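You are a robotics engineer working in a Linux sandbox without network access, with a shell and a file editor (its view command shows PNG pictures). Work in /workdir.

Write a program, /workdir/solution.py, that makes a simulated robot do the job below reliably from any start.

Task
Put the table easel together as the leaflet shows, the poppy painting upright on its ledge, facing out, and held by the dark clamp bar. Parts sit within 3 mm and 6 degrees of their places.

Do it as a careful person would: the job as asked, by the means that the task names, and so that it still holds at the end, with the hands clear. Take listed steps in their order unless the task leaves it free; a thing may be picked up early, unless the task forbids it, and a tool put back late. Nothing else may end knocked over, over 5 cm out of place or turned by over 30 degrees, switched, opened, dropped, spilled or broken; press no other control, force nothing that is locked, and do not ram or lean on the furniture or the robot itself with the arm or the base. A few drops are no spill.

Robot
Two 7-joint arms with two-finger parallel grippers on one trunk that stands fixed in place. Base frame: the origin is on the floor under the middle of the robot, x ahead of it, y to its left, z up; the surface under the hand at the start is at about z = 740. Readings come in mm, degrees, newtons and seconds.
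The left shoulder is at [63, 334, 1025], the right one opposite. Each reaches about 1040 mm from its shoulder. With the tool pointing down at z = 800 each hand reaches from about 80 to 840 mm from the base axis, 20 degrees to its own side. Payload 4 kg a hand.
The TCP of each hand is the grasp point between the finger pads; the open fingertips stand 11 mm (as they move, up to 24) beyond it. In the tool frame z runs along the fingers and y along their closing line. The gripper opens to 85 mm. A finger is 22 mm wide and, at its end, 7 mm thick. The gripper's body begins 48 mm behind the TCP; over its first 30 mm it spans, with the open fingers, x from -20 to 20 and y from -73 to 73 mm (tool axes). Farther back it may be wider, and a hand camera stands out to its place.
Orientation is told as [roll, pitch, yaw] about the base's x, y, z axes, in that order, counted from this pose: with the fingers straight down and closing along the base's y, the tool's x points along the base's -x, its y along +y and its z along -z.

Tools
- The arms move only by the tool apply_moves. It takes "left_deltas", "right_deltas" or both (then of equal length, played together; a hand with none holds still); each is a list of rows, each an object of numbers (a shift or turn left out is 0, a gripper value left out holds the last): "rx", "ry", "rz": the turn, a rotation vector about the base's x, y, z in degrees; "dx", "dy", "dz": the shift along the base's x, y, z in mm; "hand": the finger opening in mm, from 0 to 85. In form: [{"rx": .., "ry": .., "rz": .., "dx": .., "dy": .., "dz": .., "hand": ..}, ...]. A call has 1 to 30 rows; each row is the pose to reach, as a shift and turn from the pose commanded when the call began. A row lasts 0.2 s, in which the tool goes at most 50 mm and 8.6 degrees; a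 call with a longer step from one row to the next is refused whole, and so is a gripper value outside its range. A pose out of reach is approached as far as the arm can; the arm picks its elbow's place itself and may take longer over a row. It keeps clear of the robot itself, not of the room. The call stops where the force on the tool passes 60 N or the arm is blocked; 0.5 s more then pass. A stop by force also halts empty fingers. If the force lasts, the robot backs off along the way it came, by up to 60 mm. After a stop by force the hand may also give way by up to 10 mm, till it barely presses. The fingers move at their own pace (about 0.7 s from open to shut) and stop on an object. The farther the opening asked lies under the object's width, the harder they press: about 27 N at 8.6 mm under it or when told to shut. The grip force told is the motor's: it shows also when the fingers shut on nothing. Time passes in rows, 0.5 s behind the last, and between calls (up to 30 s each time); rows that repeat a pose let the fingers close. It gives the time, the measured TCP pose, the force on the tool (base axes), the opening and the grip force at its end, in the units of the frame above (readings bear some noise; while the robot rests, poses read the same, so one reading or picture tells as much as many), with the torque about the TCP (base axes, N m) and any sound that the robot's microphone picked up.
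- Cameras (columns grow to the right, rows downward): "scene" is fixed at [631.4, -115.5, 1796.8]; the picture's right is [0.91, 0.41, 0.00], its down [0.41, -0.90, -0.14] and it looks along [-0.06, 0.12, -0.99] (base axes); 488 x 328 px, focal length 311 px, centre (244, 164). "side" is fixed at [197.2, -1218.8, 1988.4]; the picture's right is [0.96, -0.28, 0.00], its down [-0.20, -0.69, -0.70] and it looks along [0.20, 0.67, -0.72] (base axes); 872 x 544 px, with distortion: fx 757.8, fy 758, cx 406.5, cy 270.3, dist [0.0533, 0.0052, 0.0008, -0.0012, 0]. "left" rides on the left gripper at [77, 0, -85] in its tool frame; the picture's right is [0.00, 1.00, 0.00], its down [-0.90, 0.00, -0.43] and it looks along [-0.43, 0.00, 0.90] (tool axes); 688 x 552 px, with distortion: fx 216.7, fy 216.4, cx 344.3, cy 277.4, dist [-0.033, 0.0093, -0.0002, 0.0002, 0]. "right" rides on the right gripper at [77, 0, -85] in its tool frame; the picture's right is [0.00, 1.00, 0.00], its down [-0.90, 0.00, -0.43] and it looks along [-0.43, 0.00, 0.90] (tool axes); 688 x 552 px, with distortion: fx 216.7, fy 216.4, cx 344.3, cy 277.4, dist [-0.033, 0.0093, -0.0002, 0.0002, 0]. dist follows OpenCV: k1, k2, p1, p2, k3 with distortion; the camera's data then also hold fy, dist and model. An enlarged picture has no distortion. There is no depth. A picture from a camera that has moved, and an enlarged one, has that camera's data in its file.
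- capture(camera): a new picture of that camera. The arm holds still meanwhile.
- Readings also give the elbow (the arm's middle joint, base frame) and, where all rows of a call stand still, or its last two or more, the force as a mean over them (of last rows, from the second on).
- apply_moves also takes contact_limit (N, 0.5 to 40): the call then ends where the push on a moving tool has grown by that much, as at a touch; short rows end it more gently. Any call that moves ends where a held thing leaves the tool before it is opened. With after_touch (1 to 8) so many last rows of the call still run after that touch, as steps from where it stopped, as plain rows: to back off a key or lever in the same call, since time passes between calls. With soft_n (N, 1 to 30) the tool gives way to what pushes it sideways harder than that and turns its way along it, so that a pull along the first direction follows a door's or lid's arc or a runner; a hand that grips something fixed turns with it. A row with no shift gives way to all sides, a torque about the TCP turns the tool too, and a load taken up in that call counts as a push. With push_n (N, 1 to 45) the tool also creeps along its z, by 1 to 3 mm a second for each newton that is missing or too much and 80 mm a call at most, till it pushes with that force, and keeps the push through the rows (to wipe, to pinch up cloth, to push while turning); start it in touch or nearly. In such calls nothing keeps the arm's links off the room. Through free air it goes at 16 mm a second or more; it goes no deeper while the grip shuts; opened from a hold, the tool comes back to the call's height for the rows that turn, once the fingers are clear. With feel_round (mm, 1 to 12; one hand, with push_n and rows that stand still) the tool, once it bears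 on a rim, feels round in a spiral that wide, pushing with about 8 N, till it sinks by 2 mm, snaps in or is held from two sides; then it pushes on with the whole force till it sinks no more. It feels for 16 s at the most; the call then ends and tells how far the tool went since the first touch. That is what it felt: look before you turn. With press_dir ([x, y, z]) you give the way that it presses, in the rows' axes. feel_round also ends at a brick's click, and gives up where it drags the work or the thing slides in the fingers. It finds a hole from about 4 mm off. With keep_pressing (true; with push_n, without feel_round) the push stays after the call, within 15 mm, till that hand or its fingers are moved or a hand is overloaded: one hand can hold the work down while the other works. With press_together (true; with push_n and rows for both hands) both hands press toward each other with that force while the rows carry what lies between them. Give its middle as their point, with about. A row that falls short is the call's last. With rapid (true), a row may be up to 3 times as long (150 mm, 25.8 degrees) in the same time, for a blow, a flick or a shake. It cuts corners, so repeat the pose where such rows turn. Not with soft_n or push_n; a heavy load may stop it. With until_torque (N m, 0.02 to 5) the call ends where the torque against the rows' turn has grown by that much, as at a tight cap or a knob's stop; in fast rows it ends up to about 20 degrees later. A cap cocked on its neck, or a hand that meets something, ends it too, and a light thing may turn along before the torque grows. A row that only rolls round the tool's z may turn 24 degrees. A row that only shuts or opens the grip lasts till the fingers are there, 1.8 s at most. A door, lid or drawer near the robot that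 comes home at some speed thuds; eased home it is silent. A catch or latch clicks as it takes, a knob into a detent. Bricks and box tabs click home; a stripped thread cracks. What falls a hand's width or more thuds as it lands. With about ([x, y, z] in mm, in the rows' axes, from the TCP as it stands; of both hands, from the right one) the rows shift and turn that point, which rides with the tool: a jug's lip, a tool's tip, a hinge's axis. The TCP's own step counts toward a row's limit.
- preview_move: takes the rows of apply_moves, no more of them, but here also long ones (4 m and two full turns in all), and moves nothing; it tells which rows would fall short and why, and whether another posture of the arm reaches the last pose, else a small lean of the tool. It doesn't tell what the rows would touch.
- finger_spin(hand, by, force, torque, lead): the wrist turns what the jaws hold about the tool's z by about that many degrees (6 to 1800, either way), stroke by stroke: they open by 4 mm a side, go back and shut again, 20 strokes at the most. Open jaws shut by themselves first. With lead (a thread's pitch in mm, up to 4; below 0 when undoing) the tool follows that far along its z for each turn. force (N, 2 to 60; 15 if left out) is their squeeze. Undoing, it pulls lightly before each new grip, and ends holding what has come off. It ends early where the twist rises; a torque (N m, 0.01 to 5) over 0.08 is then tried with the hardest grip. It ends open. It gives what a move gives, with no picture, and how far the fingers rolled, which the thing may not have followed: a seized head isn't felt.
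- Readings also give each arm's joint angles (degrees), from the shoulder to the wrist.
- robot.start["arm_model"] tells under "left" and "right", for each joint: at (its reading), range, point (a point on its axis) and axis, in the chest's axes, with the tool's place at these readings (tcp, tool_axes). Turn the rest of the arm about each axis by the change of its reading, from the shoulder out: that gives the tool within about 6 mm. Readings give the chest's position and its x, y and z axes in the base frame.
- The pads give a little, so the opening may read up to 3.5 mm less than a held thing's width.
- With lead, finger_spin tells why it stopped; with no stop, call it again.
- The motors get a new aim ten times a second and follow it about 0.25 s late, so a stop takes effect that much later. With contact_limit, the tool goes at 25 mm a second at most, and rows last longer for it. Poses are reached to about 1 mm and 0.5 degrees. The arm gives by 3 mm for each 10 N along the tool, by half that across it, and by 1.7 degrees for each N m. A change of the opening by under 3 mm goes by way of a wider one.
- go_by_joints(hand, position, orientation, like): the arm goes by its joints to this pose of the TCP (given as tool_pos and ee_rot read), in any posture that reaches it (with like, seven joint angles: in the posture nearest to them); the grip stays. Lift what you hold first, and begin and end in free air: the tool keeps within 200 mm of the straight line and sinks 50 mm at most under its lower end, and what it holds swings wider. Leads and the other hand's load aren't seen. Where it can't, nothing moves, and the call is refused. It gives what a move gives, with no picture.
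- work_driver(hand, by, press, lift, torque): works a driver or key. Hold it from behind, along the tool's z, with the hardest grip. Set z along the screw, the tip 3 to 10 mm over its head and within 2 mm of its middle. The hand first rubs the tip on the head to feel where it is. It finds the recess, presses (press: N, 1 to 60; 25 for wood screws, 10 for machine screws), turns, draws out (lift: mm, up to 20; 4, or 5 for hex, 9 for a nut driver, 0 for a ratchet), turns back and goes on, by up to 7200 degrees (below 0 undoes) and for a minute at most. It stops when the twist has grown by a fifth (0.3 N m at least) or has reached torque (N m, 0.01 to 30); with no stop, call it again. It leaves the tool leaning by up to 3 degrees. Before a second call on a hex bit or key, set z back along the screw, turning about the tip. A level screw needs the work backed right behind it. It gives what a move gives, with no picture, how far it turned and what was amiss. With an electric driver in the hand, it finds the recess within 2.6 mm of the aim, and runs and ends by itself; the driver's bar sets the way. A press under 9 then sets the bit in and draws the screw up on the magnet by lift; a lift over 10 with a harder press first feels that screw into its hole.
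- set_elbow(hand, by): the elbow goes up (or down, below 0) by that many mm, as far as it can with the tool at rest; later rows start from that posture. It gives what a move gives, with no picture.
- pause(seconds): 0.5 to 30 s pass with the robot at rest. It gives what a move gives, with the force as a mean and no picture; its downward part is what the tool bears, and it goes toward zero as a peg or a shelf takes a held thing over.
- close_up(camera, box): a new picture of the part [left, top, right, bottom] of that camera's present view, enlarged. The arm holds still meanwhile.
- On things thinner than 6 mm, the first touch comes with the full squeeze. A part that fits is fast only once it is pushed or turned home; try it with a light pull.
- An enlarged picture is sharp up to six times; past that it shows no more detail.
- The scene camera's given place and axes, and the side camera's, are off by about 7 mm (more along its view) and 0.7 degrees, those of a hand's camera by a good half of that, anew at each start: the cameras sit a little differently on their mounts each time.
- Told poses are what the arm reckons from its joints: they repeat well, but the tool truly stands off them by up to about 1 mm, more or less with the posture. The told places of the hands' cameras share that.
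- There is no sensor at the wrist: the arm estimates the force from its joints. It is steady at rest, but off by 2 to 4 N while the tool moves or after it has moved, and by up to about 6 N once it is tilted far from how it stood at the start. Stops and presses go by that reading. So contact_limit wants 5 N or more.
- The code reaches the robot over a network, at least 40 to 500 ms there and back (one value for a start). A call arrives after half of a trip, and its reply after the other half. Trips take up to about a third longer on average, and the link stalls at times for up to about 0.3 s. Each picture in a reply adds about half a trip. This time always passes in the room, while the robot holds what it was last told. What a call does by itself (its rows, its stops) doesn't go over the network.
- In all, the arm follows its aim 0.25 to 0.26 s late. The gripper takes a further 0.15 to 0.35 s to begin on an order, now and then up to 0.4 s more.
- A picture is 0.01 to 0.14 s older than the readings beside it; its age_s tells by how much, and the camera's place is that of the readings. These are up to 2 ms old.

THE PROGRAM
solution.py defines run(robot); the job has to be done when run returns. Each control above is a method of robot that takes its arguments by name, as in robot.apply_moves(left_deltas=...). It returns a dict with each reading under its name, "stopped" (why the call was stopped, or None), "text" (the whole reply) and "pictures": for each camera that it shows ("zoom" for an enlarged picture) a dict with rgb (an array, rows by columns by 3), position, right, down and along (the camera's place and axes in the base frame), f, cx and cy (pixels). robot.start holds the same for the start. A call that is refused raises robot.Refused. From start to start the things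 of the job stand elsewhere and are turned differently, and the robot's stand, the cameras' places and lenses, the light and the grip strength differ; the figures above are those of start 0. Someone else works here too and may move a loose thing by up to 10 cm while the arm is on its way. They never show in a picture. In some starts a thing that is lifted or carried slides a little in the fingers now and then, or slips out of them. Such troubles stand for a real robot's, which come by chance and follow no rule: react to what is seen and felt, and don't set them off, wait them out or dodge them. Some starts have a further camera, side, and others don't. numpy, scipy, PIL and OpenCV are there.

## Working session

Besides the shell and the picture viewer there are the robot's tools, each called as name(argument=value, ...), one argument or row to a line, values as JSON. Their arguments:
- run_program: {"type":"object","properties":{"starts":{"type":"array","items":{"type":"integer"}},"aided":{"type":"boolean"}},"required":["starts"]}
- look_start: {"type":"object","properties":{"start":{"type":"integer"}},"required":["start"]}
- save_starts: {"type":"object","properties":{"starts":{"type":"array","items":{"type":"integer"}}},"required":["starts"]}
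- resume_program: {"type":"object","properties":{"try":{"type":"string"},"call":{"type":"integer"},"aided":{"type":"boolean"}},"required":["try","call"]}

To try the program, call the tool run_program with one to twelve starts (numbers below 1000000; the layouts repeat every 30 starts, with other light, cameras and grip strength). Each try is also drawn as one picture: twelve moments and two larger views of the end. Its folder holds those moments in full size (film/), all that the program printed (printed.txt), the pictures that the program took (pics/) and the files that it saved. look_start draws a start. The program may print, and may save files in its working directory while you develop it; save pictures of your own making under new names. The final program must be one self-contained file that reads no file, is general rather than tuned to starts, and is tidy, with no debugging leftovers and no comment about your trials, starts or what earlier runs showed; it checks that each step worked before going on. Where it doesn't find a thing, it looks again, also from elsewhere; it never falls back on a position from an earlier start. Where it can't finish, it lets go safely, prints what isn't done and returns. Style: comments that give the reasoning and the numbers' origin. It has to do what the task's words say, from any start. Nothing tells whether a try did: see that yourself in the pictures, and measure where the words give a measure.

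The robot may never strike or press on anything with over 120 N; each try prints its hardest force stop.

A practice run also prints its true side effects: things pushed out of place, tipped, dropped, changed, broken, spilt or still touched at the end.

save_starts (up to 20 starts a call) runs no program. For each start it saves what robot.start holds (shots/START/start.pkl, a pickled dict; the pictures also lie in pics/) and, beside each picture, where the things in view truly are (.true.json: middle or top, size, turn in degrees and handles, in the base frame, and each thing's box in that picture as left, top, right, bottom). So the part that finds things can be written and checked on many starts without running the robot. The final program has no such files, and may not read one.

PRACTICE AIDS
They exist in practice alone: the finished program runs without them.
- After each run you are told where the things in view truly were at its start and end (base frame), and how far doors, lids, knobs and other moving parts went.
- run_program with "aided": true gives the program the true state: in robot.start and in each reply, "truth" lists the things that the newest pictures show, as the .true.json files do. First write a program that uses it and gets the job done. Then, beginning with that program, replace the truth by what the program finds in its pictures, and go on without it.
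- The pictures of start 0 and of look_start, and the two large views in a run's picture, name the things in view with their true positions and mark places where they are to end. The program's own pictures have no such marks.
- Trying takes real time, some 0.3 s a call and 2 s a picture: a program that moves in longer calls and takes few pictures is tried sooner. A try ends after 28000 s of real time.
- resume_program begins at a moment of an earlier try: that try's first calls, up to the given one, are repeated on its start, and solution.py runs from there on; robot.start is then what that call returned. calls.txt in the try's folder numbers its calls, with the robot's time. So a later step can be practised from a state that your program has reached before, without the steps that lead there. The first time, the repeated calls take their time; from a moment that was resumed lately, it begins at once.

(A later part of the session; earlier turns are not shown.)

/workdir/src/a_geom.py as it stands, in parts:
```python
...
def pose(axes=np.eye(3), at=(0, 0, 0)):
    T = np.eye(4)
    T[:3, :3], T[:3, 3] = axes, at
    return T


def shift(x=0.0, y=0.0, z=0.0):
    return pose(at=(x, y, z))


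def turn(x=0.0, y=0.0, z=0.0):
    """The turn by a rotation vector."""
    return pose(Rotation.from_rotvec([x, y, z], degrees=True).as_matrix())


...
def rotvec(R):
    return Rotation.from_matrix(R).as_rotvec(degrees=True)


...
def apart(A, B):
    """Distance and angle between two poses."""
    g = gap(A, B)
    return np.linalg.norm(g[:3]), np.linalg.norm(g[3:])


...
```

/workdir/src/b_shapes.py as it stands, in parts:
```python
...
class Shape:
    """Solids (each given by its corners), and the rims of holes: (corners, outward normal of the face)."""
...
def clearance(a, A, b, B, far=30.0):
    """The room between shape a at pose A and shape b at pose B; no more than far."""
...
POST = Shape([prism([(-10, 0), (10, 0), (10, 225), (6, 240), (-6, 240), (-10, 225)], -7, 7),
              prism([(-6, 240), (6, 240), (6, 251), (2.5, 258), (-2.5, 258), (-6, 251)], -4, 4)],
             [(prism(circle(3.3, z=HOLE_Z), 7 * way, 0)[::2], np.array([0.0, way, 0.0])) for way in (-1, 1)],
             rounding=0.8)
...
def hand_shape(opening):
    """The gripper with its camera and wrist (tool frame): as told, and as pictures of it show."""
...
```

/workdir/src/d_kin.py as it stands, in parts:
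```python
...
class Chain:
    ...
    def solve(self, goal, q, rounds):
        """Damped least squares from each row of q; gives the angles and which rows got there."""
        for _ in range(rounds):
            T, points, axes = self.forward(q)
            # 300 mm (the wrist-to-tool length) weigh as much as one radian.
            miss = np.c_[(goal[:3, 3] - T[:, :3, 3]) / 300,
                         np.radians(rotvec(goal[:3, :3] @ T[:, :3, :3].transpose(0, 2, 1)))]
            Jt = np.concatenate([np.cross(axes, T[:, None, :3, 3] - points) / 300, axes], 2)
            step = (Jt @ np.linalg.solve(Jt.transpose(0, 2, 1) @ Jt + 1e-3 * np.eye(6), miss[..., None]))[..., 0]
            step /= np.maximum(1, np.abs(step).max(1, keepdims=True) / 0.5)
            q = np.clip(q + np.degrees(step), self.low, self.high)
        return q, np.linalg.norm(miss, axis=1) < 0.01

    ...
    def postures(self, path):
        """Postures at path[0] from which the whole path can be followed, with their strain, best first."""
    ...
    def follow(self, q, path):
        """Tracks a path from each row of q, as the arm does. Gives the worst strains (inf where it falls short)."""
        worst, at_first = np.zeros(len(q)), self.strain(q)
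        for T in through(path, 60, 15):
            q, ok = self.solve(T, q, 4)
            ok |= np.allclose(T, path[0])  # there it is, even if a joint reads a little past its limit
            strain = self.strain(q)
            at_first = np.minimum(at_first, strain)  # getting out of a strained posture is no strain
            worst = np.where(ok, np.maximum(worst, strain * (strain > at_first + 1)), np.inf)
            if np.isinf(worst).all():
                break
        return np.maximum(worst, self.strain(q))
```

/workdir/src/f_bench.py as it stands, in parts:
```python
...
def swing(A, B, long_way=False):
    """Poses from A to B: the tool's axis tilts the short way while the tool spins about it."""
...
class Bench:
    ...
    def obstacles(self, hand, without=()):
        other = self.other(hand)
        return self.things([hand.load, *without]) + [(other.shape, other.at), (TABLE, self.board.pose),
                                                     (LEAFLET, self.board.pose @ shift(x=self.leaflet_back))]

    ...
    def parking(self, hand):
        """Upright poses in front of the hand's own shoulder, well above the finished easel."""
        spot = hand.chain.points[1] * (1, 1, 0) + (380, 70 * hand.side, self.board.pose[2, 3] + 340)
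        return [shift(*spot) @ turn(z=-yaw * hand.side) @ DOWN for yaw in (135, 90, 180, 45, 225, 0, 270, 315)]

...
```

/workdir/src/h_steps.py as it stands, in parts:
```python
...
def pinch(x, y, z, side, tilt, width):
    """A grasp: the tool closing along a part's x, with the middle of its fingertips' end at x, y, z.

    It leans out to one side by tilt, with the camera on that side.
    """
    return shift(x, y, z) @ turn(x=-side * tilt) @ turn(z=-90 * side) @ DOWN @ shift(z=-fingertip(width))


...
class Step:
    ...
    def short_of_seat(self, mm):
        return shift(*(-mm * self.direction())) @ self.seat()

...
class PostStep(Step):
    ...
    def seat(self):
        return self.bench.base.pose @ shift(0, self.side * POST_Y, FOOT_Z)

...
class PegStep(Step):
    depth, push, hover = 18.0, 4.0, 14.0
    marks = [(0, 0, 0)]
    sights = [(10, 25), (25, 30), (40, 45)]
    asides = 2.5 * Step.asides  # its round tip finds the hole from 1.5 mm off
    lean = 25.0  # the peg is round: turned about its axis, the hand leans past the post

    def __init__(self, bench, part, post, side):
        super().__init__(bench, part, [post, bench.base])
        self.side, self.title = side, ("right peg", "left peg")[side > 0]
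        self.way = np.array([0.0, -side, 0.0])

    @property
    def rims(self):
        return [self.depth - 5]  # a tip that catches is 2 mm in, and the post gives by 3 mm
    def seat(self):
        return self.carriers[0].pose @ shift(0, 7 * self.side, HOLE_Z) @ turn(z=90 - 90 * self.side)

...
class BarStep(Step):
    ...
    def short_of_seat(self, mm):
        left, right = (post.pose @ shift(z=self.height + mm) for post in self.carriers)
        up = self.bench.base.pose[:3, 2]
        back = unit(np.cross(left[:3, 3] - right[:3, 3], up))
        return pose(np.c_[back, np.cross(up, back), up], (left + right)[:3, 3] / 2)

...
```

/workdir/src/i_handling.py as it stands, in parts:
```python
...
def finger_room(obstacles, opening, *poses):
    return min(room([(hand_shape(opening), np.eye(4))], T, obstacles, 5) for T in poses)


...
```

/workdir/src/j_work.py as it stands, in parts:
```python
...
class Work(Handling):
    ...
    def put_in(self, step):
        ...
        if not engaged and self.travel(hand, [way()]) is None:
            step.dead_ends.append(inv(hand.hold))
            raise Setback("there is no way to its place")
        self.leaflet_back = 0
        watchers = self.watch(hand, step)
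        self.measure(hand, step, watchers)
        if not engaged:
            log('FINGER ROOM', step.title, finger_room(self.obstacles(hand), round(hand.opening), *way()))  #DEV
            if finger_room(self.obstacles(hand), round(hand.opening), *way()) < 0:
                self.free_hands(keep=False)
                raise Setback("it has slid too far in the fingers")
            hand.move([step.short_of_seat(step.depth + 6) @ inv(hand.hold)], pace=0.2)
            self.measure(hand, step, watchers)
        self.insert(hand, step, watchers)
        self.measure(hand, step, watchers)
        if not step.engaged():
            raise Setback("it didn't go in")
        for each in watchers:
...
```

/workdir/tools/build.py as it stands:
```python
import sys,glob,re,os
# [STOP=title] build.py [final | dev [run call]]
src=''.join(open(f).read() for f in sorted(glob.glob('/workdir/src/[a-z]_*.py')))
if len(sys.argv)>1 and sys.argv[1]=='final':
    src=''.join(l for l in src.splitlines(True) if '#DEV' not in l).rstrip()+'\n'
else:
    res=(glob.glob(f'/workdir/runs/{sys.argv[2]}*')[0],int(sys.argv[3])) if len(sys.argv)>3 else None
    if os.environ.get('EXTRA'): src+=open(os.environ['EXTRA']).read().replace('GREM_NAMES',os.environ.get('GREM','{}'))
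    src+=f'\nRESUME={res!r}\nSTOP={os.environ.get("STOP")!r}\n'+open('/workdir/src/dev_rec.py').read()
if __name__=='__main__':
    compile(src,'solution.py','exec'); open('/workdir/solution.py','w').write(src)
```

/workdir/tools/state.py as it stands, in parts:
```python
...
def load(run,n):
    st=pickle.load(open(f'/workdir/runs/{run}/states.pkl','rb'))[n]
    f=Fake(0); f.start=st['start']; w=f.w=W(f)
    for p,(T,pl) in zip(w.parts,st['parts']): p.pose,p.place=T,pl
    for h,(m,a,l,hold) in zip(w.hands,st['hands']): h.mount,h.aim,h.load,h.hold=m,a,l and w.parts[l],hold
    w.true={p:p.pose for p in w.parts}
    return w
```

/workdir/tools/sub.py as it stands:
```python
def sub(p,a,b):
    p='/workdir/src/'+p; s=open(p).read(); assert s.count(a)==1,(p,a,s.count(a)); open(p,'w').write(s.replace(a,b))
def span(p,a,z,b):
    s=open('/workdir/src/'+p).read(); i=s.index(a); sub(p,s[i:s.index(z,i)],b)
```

```bash
cd /workdir && python3 - <<'E'
exec(open('tools/sub.py').read())
sub('d_kin.py','''                         np.radians(rotvec(goal[:3, :3] @ T[:, :3, :3].transpose(0, 2, 1)))]
''','''                         np.radians(rotvec(goal[:3, :3] @ T[:, :3, :3].transpose(0, 2, 1)))]
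            if np.abs(miss).max() < 0.002:
                break
''')
sub('d_kin.py','''            q, ok = self.solve(T, q, 4)
''','''            q, ok = self.solve(T, q, 7)  # 3 rounds do, but for where the wrist or the shoulder is all but straight
''')
E
cat > /tmp/lean.py <<'E'
exec(open('/workdir/tools/dev.py').read())
st=pickle.load(open('/workdir/runs/059_start126/states.pkl','rb'))[160]
class R: start=st['start']
w=Work(R)
for p,(T,f) in zip(w.parts,st['parts']): p.pose,p.place=T,f
P0=[p.pose.copy() for p in w.parts]
def scene(dx,dy):
    for p,T in zip(w.parts,P0): p.pose=shift(dx,dy)@T
step=w.steps[3]; hand=w.hands[0]
for tilt in (13,18):
  for lean in (35,25,20,15,10,0,-10,-15,-20,-25,-30,-35,-45):
    g=turn(y=lean)@pinch(0,12.3,-1.0,1,tilt,14)
    scene(0,0)
    way=[step.short_of_seat(mm)@g for mm in np.linspace(0,step.depth+step.hover,4)]
    out={}
    for p in (w.posts[1],w.painting,w.base):
        out[p.name]=round(float(min([clearance(hand_shape(14),T,p.shape,p.pose) for T in way]+[clearance(hand_shape(24),way[0],p.shape,p.pose)])),1)
    ss=[]
    for dx,dy in ((-2,-15),(-2,0),(-2,50),(150,150)):
        scene(dx,dy)
        way=[step.short_of_seat(mm)@g for mm in (32,0)]
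        s=hand.chain.postures(way)[1]; ss.append(round(float(s[0]),1) if len(s) else None)
    print(tilt,lean,(way[0])[:3,2],out,ss)
E
OMP_NUM_THREADS=1 python3 /tmp/lean.py
```

```text
13 35 [ 0.56  0.22 -0.8 ] {'post': 1.4, 'painting': 24.8, 'base': 10.8} [None, None, None, None]
13 25 [ 0.41  0.22 -0.88] {'post': 1.5, 'painting': 16.6, 'base': 14.3} [None, None, None, 2.6]
13 20 [ 0.33  0.22 -0.92] {'post': 1.3, 'painting': 11.8, 'base': 16.4} [None, None, None, 0.7]
13 15 [ 0.25  0.22 -0.94] {'post': 1.6, 'painting': 9.5, 'base': 18.8} [4.7, 4.6, 3.8, 0.4]
13 10 [ 0.17  0.22 -0.96] {'post': -5.3, 'painting': 9.5, 'base': 20.9} [2.4, 2.3, 1.5, 0.4]
13 0 [ 0.    0.22 -0.97] {'post': -6.7, 'painting': 7.7, 'base': 24.5} [0.1, 0.1, 0.1, 0.6]
13 -10 [-0.17  0.23 -0.96] {'post': -5.3, 'painting': 4.5, 'base': 20.9} [0.1, 0.1, 0.1, 1.0]
13 -15 [-0.25  0.23 -0.94] {'post': 1.6, 'painting': 1.6, 'base': 18.8} [0.1, 0.1, 0.2, 1.3]
13 -20 [-0.33  0.23 -0.92] {'post': 1.3, 'painting': 1.1, 'base': 16.5} [0.2, 0.2, 0.3, 1.7]
13 -25 [-0.41  0.23 -0.88] {'post': 1.5, 'painting': 0.5, 'base': 14.4} [0.3, 0.3, 0.4, 2.7]
13 -30 [-0.49  0.23 -0.84] {'post': 1.4, 'painting': 0.3, 'base': 12.1} [0.4, 0.4, 0.5, 7.6]
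13 -35 [-0.56  0.23 -0.8 ] {'post': 1.4, 'painting': 0.6, 'base': 10.9} [0.6, 0.6, 0.7, None]
13 -45 [-0.69  0.23 -0.69] {'post': 1.5, 'painting': 0.3, 'base': 9.2} [1.2, 1.2, 1.3, None]
18 35 [ 0.55  0.31 -0.78] {'post': 1.6, 'painting': 23.4, 'base': 10.8} [None, None, None, None]
18 25 [ 0.4   0.31 -0.86] {'post': 1.6, 'painting': 15.2, 'base': 13.2} [None, None, None, 2.2]
18 20 [ 0.33  0.31 -0.89] {'post': 1.8, 'painting': 10.7, 'base': 15.2} [None, None, None, 1.3]
18 15 [ 0.25  0.31 -0.92] {'post': 1.5, 'painting': 6.3, 'base': 17.5} [4.8, 4.7, 4.0, 0.3]
18 10 [ 0.17  0.31 -0.94] {'post': -5.1, 'painting': 4.9, 'base': 19.5} [2.5, 2.5, 2.1, 0.4]
18 0 [ 0.    0.31 -0.95] {'post': -6.4, 'painting': 3.5, 'base': 23.0} [0.2, 0.2, 0.1, 0.5]
18 -10 [-0.16  0.31 -0.94] {'post': -5.1, 'painting': 1.5, 'base': 19.5} [0.1, 0.1, 0.1, 0.9]
18 -15 [-0.24  0.31 -0.92] {'post': 1.5, 'painting': -0.6, 'base': 17.5} [0.1, 0.1, 0.2, 1.1]
18 -20 [-0.32  0.31 -0.89] {'post': 1.8, 'painting': -4.8, 'base': 15.3} [0.2, 0.2, 0.2, 1.5]
18 -25 [-0.4   0.31 -0.86] {'post': 1.6, 'painting': -5.8, 'base': 13.3} [0.3, 0.3, 0.3, 2.0]
18 -30 [-0.47  0.31 -0.82] {'post': 1.7, 'painting': -5.7, 'base': 11.3} [0.4, 0.4, 0.5, 3.8]
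18 -35 [-0.54  0.31 -0.78] {'post': 1.6, 'painting': -4.1, 'base': 10.5} [0.5, 0.6, 0.6, 12.7]
18 -45 [-0.67  0.31 -0.67] {'post': 1.7, 'painting': -4.8, 'base': 8.9} [1.1, 1.1, 1.1, None]
```

```bash
cd /workdir && cat > /tmp/lean2.py <<'E'
exec(open('/tmp/lean.py').read().split('for tilt')[0])
body=Shape(hand_shape(24).solids[8:],spacing=2)
for lean in (25,22,20,19,18,17,15):
    g=turn(y=lean)@pinch(0,12.3,-1.0,1,13,14)
    scene(0,0)
    c=clearance(body,step.seat()@g,POST,w.posts[1].pose)
    ss=[]
    for dx,dy in ((-2,-30),(-12,0),(-2,0),(-2,50),(-2,100),(48,0),(150,150)):
        scene(dx,dy)
        way=[step.short_of_seat(mm)@g for mm in (32,0)]
        start=min(w.parking(hand),key=lambda T:apart(T,way[0])[1])
        q,s=hand.chain.postures(swing(start,shift(z=250)@way[0])+way); ss.append((round(float(s[0]),1),) if len(s) else None)
    print(lean,round(c,1),ss)
E
OMP_NUM_THREADS=1 python3 /tmp/lean2.py; grep -h -B12 -E "INSPECT (left|right) peg" runs/05[3489]*/dev.txt | grep "'contact_limit': 5" | awk '{print $3,$5,$6,$8,$9,$10, $20,$21,$22,$23,$24}' | sort | awk '{printf "%s | ", $0; if (NR%2==0) print ""}' | grep -E "\[4[0-4]" | head -40
```

```text
25 10.8 [(10.5,), (11.6,), (10.1,), (8.6,), (7.0,), (5.7,), (2.8,)]
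22 10.5 [(8.5,), (9.1,), (8.0,), (6.9,), (8.5,), (4.4,), (1.4,)]
20 9.0 [(7.5,), (7.8,), (6.9,), (5.9,), (8.1,), (3.6,), (0.8,)]
19 8.4 [(7.0,), (7.2,), (6.5,), (5.5,), (6.1,), (3.2,), (0.6,)]
18 8.0 [(6.3,), (6.8,), (6.1,), (5.1,), (5.0,), (2.8,), (0.5,)]
17 6.4 [(5.7,), (6.3,), (5.7,), (4.8,), (4.4,), (2.5,), (0.4,)]
15 3.3 [(5.3,), (5.5,), (5.0,), (4.3,), (3.6,), (1.9,), (0.4,)]
l [414.0, 148.5, [26.8, -14.3, -94.0] 25, 22, 143, -144, 21, | l [415.4, 46.8, [26.5, -11.9, -94.2] 69, -88, 129, 104, 81, | 
l [415.5, 48.1, [25.6, -12.6, -94.0] 47, 73, 132, -99, 40, | l [564.9, 148.7, [25.1, -11.7, -94.8] 33, 13, 115, -71, 13, | 
r [413.5, -20.4, [-26.6, -12.6, 93.8] 66, -83, 126, 104, 76, | r [414.0, -118.9, [-27.0, -11.6, 94.9] 45, 75, 141, -106, 45, | 
r [414.5, -120.3, [-26.7, -15.0, 96.3] 44, 73, 142, -108, 50, | r [564.4, -22.4, [-27.3, -21.0, 100.8] 39, -18, 109, -14, 0, | 
```

```bash
cd /workdir && python3 - <<'E'
exec(open('tools/sub.py').read())
sub('h_steps.py','''    lean = 25.0  # the peg is round: turned about its axis, the hand leans past the post
''','''    lean = 20.0  # the peg is round: turned about its axis, the hand leans past the post, with 9 mm to spare
''')
sub('j_work.py','''            if finger_room(self.obstacles(hand), round(hand.opening), *way()) < 0:
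''','''            # A finger that bears on something 1 mm early only leaves the part that much short.
            if finger_room(self.obstacles(hand), round(hand.opening), *way()) < -1:
''')
E
python3 tools/build.py dev
```

```text
(no output)
```

run_program(
  starts=[216,221,212,225,226,202,203,204,205,206,207,208],
  aided=true,
)

```text
start 216: the program ran to its end; ended at 646 s after 357 calls; force stops 0; side effects: none; picture: runs/061_start216/film.png
truly, at the start (base frame, mm): easel post middle [320.0, 169.0, 763.0], turned 85.0 degrees; easel peg middle [315.0, -34.0, 755.0], turned -164.0 degrees; easel post middle [320.0, -339.0, 763.0], turned 94.0 degrees; easel peg middle [315.0, -136.0, 755.0], turned -164.0 degrees; easel ledge middle [392.0, 170.0, 770.0], turned -90.0 degrees; poppy painting middle [465.0, -325.0, 808.0], turned -90.0 degrees; dark clamp bar middle [507.0, 227.0, 763.0], turned 108.0 degrees; easel top rail middle [529.0, -374.0, 755.0], turned -65.0 degrees; table easel leaflet middle [706.0, -46.0, 873.0], turned -84.0 degrees; easel base middle [425.0, -85.0, 767.0], turned -90.0 degrees; table easel drawing board middle [420.0, -85.0, 751.0], turned -90.0 degrees
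truly, at the end (base frame, mm): easel post middle [423.0, -25.0, 881.0], turned 90.0 degrees; easel peg middle [425.0, -16.0, 813.0], turned 166.0 degrees; easel post middle [423.0, -145.0, 881.0], turned 90.0 degrees; easel peg middle [424.0, -153.0, 813.0], turned 13.0 degrees; easel ledge middle [408.0, -85.0, 834.0], turned -90.0 degrees; poppy painting middle [398.0, -85.0, 893.0], turned -90.0 degrees; dark clamp bar middle [416.0, -85.0, 960.0], turned -90.0 degrees; easel top rail middle [422.0, -85.0, 999.0], turned 90.0 degrees
The easel is together and has been checked.
cpu 153 real 1376

start 221: the program ran to its end; ended at 661 s after 353 calls; force stops 0; side effects: none; picture: runs/061_start221/film.png
truly, at the start (base frame, mm): easel post middle [320.0, 219.0, 763.0], turned 86.0 degrees; easel peg middle [315.0, 16.0, 755.0], turned -164.0 degrees; easel post middle [320.0, -289.0, 763.0], turned 94.0 degrees; easel peg middle [315.0, -86.0, 755.0], turned -164.0 degrees; easel ledge middle [392.0, 220.0, 770.0], turned -90.0 degrees; poppy painting middle [465.0, -275.0, 808.0], turned -90.0 degrees; dark clamp bar middle [556.0, 232.0, 759.0], turned 6.0 degrees; easel top rail middle [376.0, -348.0, 763.0], turned 98.0 degrees; easel base middle [425.0, -35.0, 767.0], turned -90.0 degrees; table easel drawing board middle [420.0, -35.0, 751.0], turned -90.0 degrees; table easel leaflet middle [693.0, -98.0, 873.0], turned -87.0 degrees
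truly, at the end (base frame, mm): easel post middle [423.0, 24.0, 881.0], turned 90.0 degrees; easel peg middle [424.0, 33.0, 813.0], turned 167.0 degrees; easel post middle [423.0, -96.0, 881.0], turned 90.0 degrees; easel peg middle [424.0, -104.0, 813.0], turned 14.0 degrees; easel ledge middle [408.0, -36.0, 834.0], turned -90.0 degrees; poppy painting middle [397.0, -35.0, 893.0], turned -90.0 degrees; dark clamp bar middle [416.0, -36.0, 960.0], turned -90.0 degrees; easel top rail middle [422.0, -36.0, 999.0], turned -90.0 degrees
The easel is together and has been checked.
cpu 132 real 1326

start 212: the program ran to its end; ended at 723 s after 365 calls; force stops 0; side effects: none; picture: runs/061_start212/film.png
truly, at the start (base frame, mm): easel post middle [320.0, 269.0, 763.0], turned 87.0 degrees; easel peg middle [315.0, 66.0, 755.0], turned -164.0 degrees; easel post middle [320.0, -239.0, 763.0], turned 92.0 degrees; easel peg middle [315.0, -36.0, 755.0], turned -164.0 degrees; easel ledge middle [392.0, 270.0, 770.0], turned -90.0 degrees; poppy painting middle [465.0, -225.0, 808.0], turned -90.0 degrees; dark clamp bar middle [536.0, 324.0, 763.0], turned 136.0 degrees; easel top rail middle [380.0, -235.0, 763.0], turned -90.0 degrees; easel base middle [425.0, 15.0, 767.0], turned -90.0 degrees; table easel drawing board middle [420.0, 15.0, 751.0], turned -90.0 degrees; table easel leaflet middle [738.0, 87.0, 873.0], turned -88.0 degrees
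truly, at the end (base frame, mm): easel post middle [423.0, 76.0, 881.0], turned 90.0 degrees; easel peg middle [424.0, 84.0, 813.0], turned 166.0 degrees; easel post middle [423.0, -44.0, 881.0], turned 90.0 degrees; easel peg middle [424.0, -53.0, 813.0], turned 13.0 degrees; easel ledge middle [408.0, 16.0, 834.0], turned -90.0 degrees; poppy painting middle [397.0, 17.0, 893.0], turned -90.0 degrees; dark clamp bar middle [416.0, 16.0, 960.0], turned -90.0 degrees; easel top rail middle [421.0, 16.0, 999.0], turned 90.0 degrees
The left post: it slipped out of the fingers.
The easel is together and has been checked.
cpu 173 real 1477

start 225: the program ran to its end; ended at 816 s after 427 calls; force stops 0; side effects: none; picture: runs/061_start225/film.png
truly, at the start (base frame, mm): easel post middle [320.0, 219.0, 763.0], turned 95.0 degrees; easel peg middle [315.0, 16.0, 755.0], turned -164.0 degrees; easel post middle [320.0, -289.0, 763.0], turned 86.0 degrees; easel peg middle [315.0, -86.0, 755.0], turned -164.0 degrees; easel ledge middle [378.0, 262.0, 770.0], turned -93.0 degrees; poppy painting middle [465.0, -275.0, 808.0], turned -90.0 degrees; dark clamp bar middle [472.0, 239.0, 763.0], turned 89.0 degrees; easel top rail middle [380.0, -285.0, 763.0], turned -90.0 degrees; easel base middle [425.0, -35.0, 767.0], turned -90.0 degrees; table easel drawing board middle [420.0, -35.0, 751.0], turned -90.0 degrees; table easel leaflet middle [688.0, -150.0, 873.0], turned -89.0 degrees
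truly, at the end (base frame, mm): easel post middle [423.0, 24.0, 881.0], turned 90.0 degrees; easel peg middle [424.0, 33.0, 813.0], turned 168.0 degrees; easel post middle [424.0, -96.0, 881.0], turned 90.0 degrees; easel peg middle [425.0, -104.0, 813.0], turned 14.0 degrees; easel ledge middle [408.0, -35.0, 834.0], turned -90.0 degrees; poppy painting middle [398.0, -35.0, 893.0], turned -90.0 degrees; dark clamp bar middle [417.0, -37.0, 960.0], turned -90.0 degrees; easel top rail middle [423.0, -37.0, 999.0], turned 90.0 degrees; table easel leaflet middle [688.0, -150.0, 873.0], turned -89.0 degrees
The left post: it had to be set down otherwise first.
The painting: it slipped out of the fingers.
The clamp bar: it slipped out of the fingers.
The easel is together and has been checked.
cpu 258 real 1633

start 226: the program ran to its end; ended at 834 s after 375 calls; force stops 0; side effects: none; picture: runs/061_start226/film.png
truly, at the start (base frame, mm): easel post middle [320.0, 319.0, 763.0], turned 81.0 degrees; easel peg middle [315.0, 116.0, 755.0], turned -164.0 degrees; easel post middle [320.0, -189.0, 763.0], turned 98.0 degrees; easel peg middle [315.0, 14.0, 755.0], turned -164.0 degrees; easel ledge middle [392.0, 320.0, 770.0], turned -90.0 degrees; poppy painting middle [465.0, -175.0, 808.0], turned -90.0 degrees; dark clamp bar middle [560.0, 355.0, 760.0], turned 166.0 degrees; easel top rail middle [512.0, -183.0, 755.0], turned -98.0 degrees; easel base middle [425.0, 65.0, 767.0], turned -90.0 degrees; table easel drawing board middle [420.0, 65.0, 751.0], turned -90.0 degrees
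truly, at the end (base frame, mm): easel post middle [423.0, 125.0, 881.0], turned 90.0 degrees; easel peg middle [424.0, 134.0, 813.0], turned 167.0 degrees; easel post middle [423.0, 5.0, 881.0], turned 90.0 degrees; easel peg middle [425.0, -4.0, 813.0], turned 13.0 degrees; easel ledge middle [408.0, 65.0, 833.0], turned -90.0 degrees; poppy painting middle [398.0, 65.0, 893.0], turned -90.0 degrees; dark clamp bar middle [416.0, 65.0, 960.0], turned -90.0 degrees; easel top rail middle [422.0, 64.0, 999.0], turned 90.0 degrees
The ledge: it slipped out of the fingers.
The easel is together and has been checked.
cpu 158 real 1544

start 202: the program ran to its end; ended at 737 s after 412 calls; force stops 0; side effects: none; picture: runs/061_start202/film.png
truly, at the start (base frame, mm): easel post middle [370.0, 269.0, 763.0], turned 80.0 degrees; easel peg middle [365.0, 66.0, 755.0], turned -164.0 degrees; easel post middle [370.0, -239.0, 763.0], turned 99.0 degrees; easel peg middle [365.0, -36.0, 755.0], turned -164.0 degrees; easel ledge middle [489.0, 353.0, 769.0], turned -100.0 degrees; poppy painting middle [515.0, -225.0, 808.0], turned -90.0 degrees; dark clamp bar middle [601.0, 234.0, 759.0], turned 101.0 degrees; easel top rail middle [430.0, -235.0, 763.0], turned -90.0 degrees; easel base middle [475.0, 15.0, 767.0], turned -90.0 degrees; table easel drawing board middle [470.0, 15.0, 751.0], turned -90.0 degrees; table easel leaflet middle [770.0, -49.0, 873.0], turned -89.0 degrees
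truly, at the end (base frame, mm): easel post middle [473.0, 76.0, 881.0], turned 90.0 degrees; easel peg middle [475.0, 83.0, 813.0], turned 165.0 degrees; easel post middle [473.0, -45.0, 881.0], turned 90.0 degrees; easel peg middle [475.0, -53.0, 813.0], turned 12.0 degrees; easel ledge middle [458.0, 16.0, 834.0], turned -90.0 degrees; poppy painting middle [448.0, 16.0, 893.0], turned -90.0 degrees; dark clamp bar middle [466.0, 16.0, 960.0], turned -90.0 degrees; easel top rail middle [472.0, 16.0, 999.0], turned -90.0 degrees
The ledge: it had to be set down otherwise first.
The ledge: it no longer lies where it was seen.
The ledge: it had to be set down otherwise first.
The easel is together and has been checked.
cpu 230 real 1566

start 203: the program ran to its end; ended at 641 s after 349 calls; force stops 0; side effects: none; picture: runs/061_start203/film.png
truly, at the start (base frame, mm): easel post middle [420.0, 369.0, 763.0], turned 86.0 degrees; easel peg middle [415.0, 166.0, 755.0], turned -164.0 degrees; easel post middle [420.0, -139.0, 763.0], turned 94.0 degrees; easel peg middle [415.0, 64.0, 755.0], turned -164.0 degrees; easel ledge middle [492.0, 370.0, 770.0], turned -90.0 degrees; poppy painting middle [565.0, -125.0, 808.0], turned -90.0 degrees; dark clamp bar middle [639.0, 450.0, 763.0], turned 133.0 degrees; easel top rail middle [352.0, -151.0, 747.0], turned 87.0 degrees; easel base middle [525.0, 115.0, 767.0], turned -90.0 degrees; table easel drawing board middle [520.0, 115.0, 751.0], turned -90.0 degrees
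truly, at the end (base frame, mm): easel post middle [524.0, 175.0, 881.0], turned 90.0 degrees; easel peg middle [525.0, 184.0, 813.0], turned 168.0 degrees; easel post middle [523.0, 54.0, 881.0], turned 90.0 degrees; easel peg middle [525.0, 47.0, 813.0], turned 14.0 degrees; easel ledge middle [509.0, 115.0, 834.0], turned -90.0 degrees; poppy painting middle [498.0, 116.0, 893.0], turned -90.0 degrees; dark clamp bar middle [517.0, 114.0, 960.0], turned -90.0 degrees; easel top rail middle [522.0, 114.0, 999.0], turned -91.0 degrees; easel base middle [525.0, 115.0, 767.0], turned -90.0 degrees
The easel is together and has been checked.
cpu 149 real 1347

start 204: the program ran to its end; ended at 760 s after 370 calls; force stops 0; side effects: none; picture: runs/061_start204/film.png
truly, at the start (base frame, mm): easel post middle [470.0, 169.0, 763.0], turned 83.0 degrees; easel peg middle [465.0, -34.0, 755.0], turned -164.0 degrees; easel post middle [470.0, -339.0, 763.0], turned 96.0 degrees; easel peg middle [465.0, -136.0, 755.0], turned -164.0 degrees; easel ledge middle [542.0, 170.0, 770.0], turned -90.0 degrees; poppy painting middle [615.0, -325.0, 808.0], turned -90.0 degrees; dark clamp bar middle [688.0, 193.0, 759.0], turned 176.0 degrees; easel top rail middle [653.0, -300.0, 755.0], turned 95.0 degrees; easel base middle [575.0, -85.0, 767.0], turned -90.0 degrees; table easel drawing board middle [570.0, -85.0, 751.0], turned -90.0 degrees
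truly, at the end (base frame, mm): easel post middle [575.0, -25.0, 881.0], turned 90.0 degrees; easel peg middle [576.0, -16.0, 813.0], turned 166.0 degrees; easel post middle [575.0, -145.0, 881.0], turned 90.0 degrees; easel peg middle [576.0, -154.0, 813.0], turned 14.0 degrees; easel ledge middle [560.0, -85.0, 834.0], turned -90.0 degrees; poppy painting middle [549.0, -84.0, 893.0], turned -90.0 degrees; dark clamp bar middle [568.0, -85.0, 960.0], turned -90.0 degrees; easel top rail middle [573.0, -85.0, 999.0], turned 90.0 degrees
The easel is together and has been checked.
cpu 210 real 1493

start 205: the program ran to its end; ended at 677 s after 354 calls; force stops 0; side effects: none; picture: runs/061_start205/film.png
truly, at the start (base frame, mm): easel post middle [320.0, 319.0, 763.0], turned 87.0 degrees; easel peg middle [315.0, 116.0, 755.0], turned -164.0 degrees; easel post middle [320.0, -189.0, 763.0], turned 92.0 degrees; easel peg middle [315.0, 14.0, 755.0], turned -164.0 degrees; easel ledge middle [392.0, 320.0, 770.0], turned -90.0 degrees; poppy painting middle [465.0, -175.0, 808.0], turned -90.0 degrees; dark clamp bar middle [525.0, 305.0, 761.0], turned 121.0 degrees; easel top rail middle [414.0, -223.0, 759.0], turned -87.0 degrees; easel base middle [425.0, 65.0, 767.0], turned -90.0 degrees; table easel drawing board middle [420.0, 65.0, 751.0], turned -90.0 degrees
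truly, at the end (base frame, mm): easel post middle [424.0, 125.0, 881.0], turned 90.0 degrees; easel peg middle [425.0, 134.0, 813.0], turned 167.0 degrees; easel post middle [424.0, 5.0, 881.0], turned 90.0 degrees; easel peg middle [425.0, -3.0, 813.0], turned 14.0 degrees; easel ledge middle [409.0, 66.0, 834.0], turned -90.0 degrees; poppy painting middle [398.0, 65.0, 893.0], turned -90.0 degrees; dark clamp bar middle [416.0, 65.0, 960.0], turned -90.0 degrees; easel top rail middle [422.0, 65.0, 999.0], turned -90.0 degrees
The easel is together and has been checked.
cpu 157 real 1402

start 206: the program ran to its end; ended at 780 s after 392 calls; force stops 0; side effects: none; picture: runs/061_start206/film.png
truly, at the start (base frame, mm): easel post middle [470.0, 319.0, 763.0], turned 85.0 degrees; easel peg middle [465.0, 116.0, 755.0], turned -164.0 degrees; easel post middle [470.0, -189.0, 763.0], turned 94.0 degrees; easel peg middle [465.0, 14.0, 755.0], turned -164.0 degrees; easel ledge middle [550.0, 354.0, 770.0], turned 91.0 degrees; poppy painting middle [615.0, -175.0, 808.0], turned -90.0 degrees; dark clamp bar middle [638.0, 293.0, 763.0], turned 92.0 degrees; easel top rail middle [696.0, -224.0, 755.0], turned 48.0 degrees; easel base middle [575.0, 65.0, 767.0], turned -90.0 degrees; table easel drawing board middle [570.0, 65.0, 751.0], turned -90.0 degrees
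truly, at the end (base frame, mm): easel post middle [574.0, 124.0, 881.0], turned 90.0 degrees; easel peg middle [575.0, 133.0, 813.0], turned 168.0 degrees; easel post middle [575.0, 4.0, 881.0], turned 90.0 degrees; easel peg middle [576.0, -4.0, 813.0], turned 15.0 degrees; easel ledge middle [560.0, 64.0, 834.0], turned -90.0 degrees; poppy painting middle [549.0, 64.0, 893.0], turned -90.0 degrees; dark clamp bar middle [567.0, 64.0, 960.0], turned -90.0 degrees; easel top rail middle [573.0, 63.0, 999.0], turned 90.0 degrees
The ledge: it had to be set down otherwise first.
The ledge: it had to be set down otherwise first.
The easel is together and has been checked.
cpu 160 real 1454

start 207: the program ran to its end; ended at 671 s after 350 calls; force stops 0; side effects: none; picture: runs/061_start207/film.png
truly, at the start (base frame, mm): easel post middle [470.0, 219.0, 763.0], turned 87.0 degrees; easel peg middle [465.0, 16.0, 755.0], turned -164.0 degrees; easel post middle [470.0, -289.0, 763.0], turned 92.0 degrees; easel peg middle [465.0, -86.0, 755.0], turned -164.0 degrees; easel ledge middle [542.0, 220.0, 770.0], turned -90.0 degrees; poppy painting middle [615.0, -275.0, 808.0], turned -90.0 degrees; dark clamp bar middle [685.0, 255.0, 759.0], turned -168.0 degrees; easel top rail middle [532.0, -382.0, 760.0], turned -90.0 degrees; easel base middle [575.0, -35.0, 767.0], turned -90.0 degrees; table easel drawing board middle [570.0, -35.0, 751.0], turned -90.0 degrees
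truly, at the end (base frame, mm): easel post middle [574.0, 24.0, 881.0], turned 90.0 degrees; easel peg middle [575.0, 33.0, 813.0], turned 168.0 degrees; easel post middle [575.0, -96.0, 881.0], turned 90.0 degrees; easel peg middle [576.0, -104.0, 813.0], turned 14.0 degrees; easel ledge middle [560.0, -36.0, 834.0], turned -90.0 degrees; poppy painting middle [549.0, -36.0, 893.0], turned -90.0 degrees; dark clamp bar middle [567.0, -36.0, 960.0], turned -90.0 degrees; easel top rail middle [573.0, -36.0, 999.0], turned -90.0 degrees
The easel is together and has been checked.
cpu 157 real 1397

start 208: the program ran to its end; ended at 644 s after 350 calls; force stops 0; side effects: none; picture: runs/061_start208/film.png
truly, at the start (base frame, mm): easel post middle [370.0, 269.0, 763.0], turned 94.0 degrees; easel peg middle [365.0, 66.0, 755.0], turned -164.0 degrees; easel post middle [370.0, -239.0, 763.0], turned 87.0 degrees; easel peg middle [365.0, -36.0, 755.0], turned -164.0 degrees; easel ledge middle [442.0, 270.0, 770.0], turned -90.0 degrees; poppy painting middle [515.0, -225.0, 808.0], turned -90.0 degrees; dark clamp bar middle [532.0, 270.0, 763.0], turned -90.0 degrees; easel top rail middle [308.0, -21.0, 752.0], turned 83.0 degrees; easel base middle [475.0, 15.0, 767.0], turned -90.0 degrees; table easel drawing board middle [470.0, 15.0, 751.0], turned -90.0 degrees; table easel leaflet middle [744.0, 66.0, 873.0], turned -90.0 degrees
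truly, at the end (base frame, mm): easel post middle [473.0, 74.0, 881.0], turned 90.0 degrees; easel peg middle [474.0, 83.0, 813.0], turned 167.0 degrees; easel post middle [473.0, -47.0, 881.0], turned 90.0 degrees; easel peg middle [474.0, -55.0, 813.0], turned 13.0 degrees; easel ledge middle [458.0, 14.0, 834.0], turned -90.0 degrees; poppy painting middle [447.0, 14.0, 893.0], turned -90.0 degrees; dark clamp bar middle [466.0, 13.0, 960.0], turned -90.0 degrees; easel top rail middle [472.0, 13.0, 999.0], turned -90.0 degrees
The easel is together and has been checked.
cpu 189 real 1396
```

```bash
cd /workdir && python3 tools/build.py final && python3 tools/lint.py; awk 'length>120' solution.py | head; grep -n -i "DEV\b\|log(\|open(\|truth\|trial\|start [0-9]" solution.py | head -20; wc -l solution.py
```

```text
undefined set()
unused attrs set()
2098 solution.py
```

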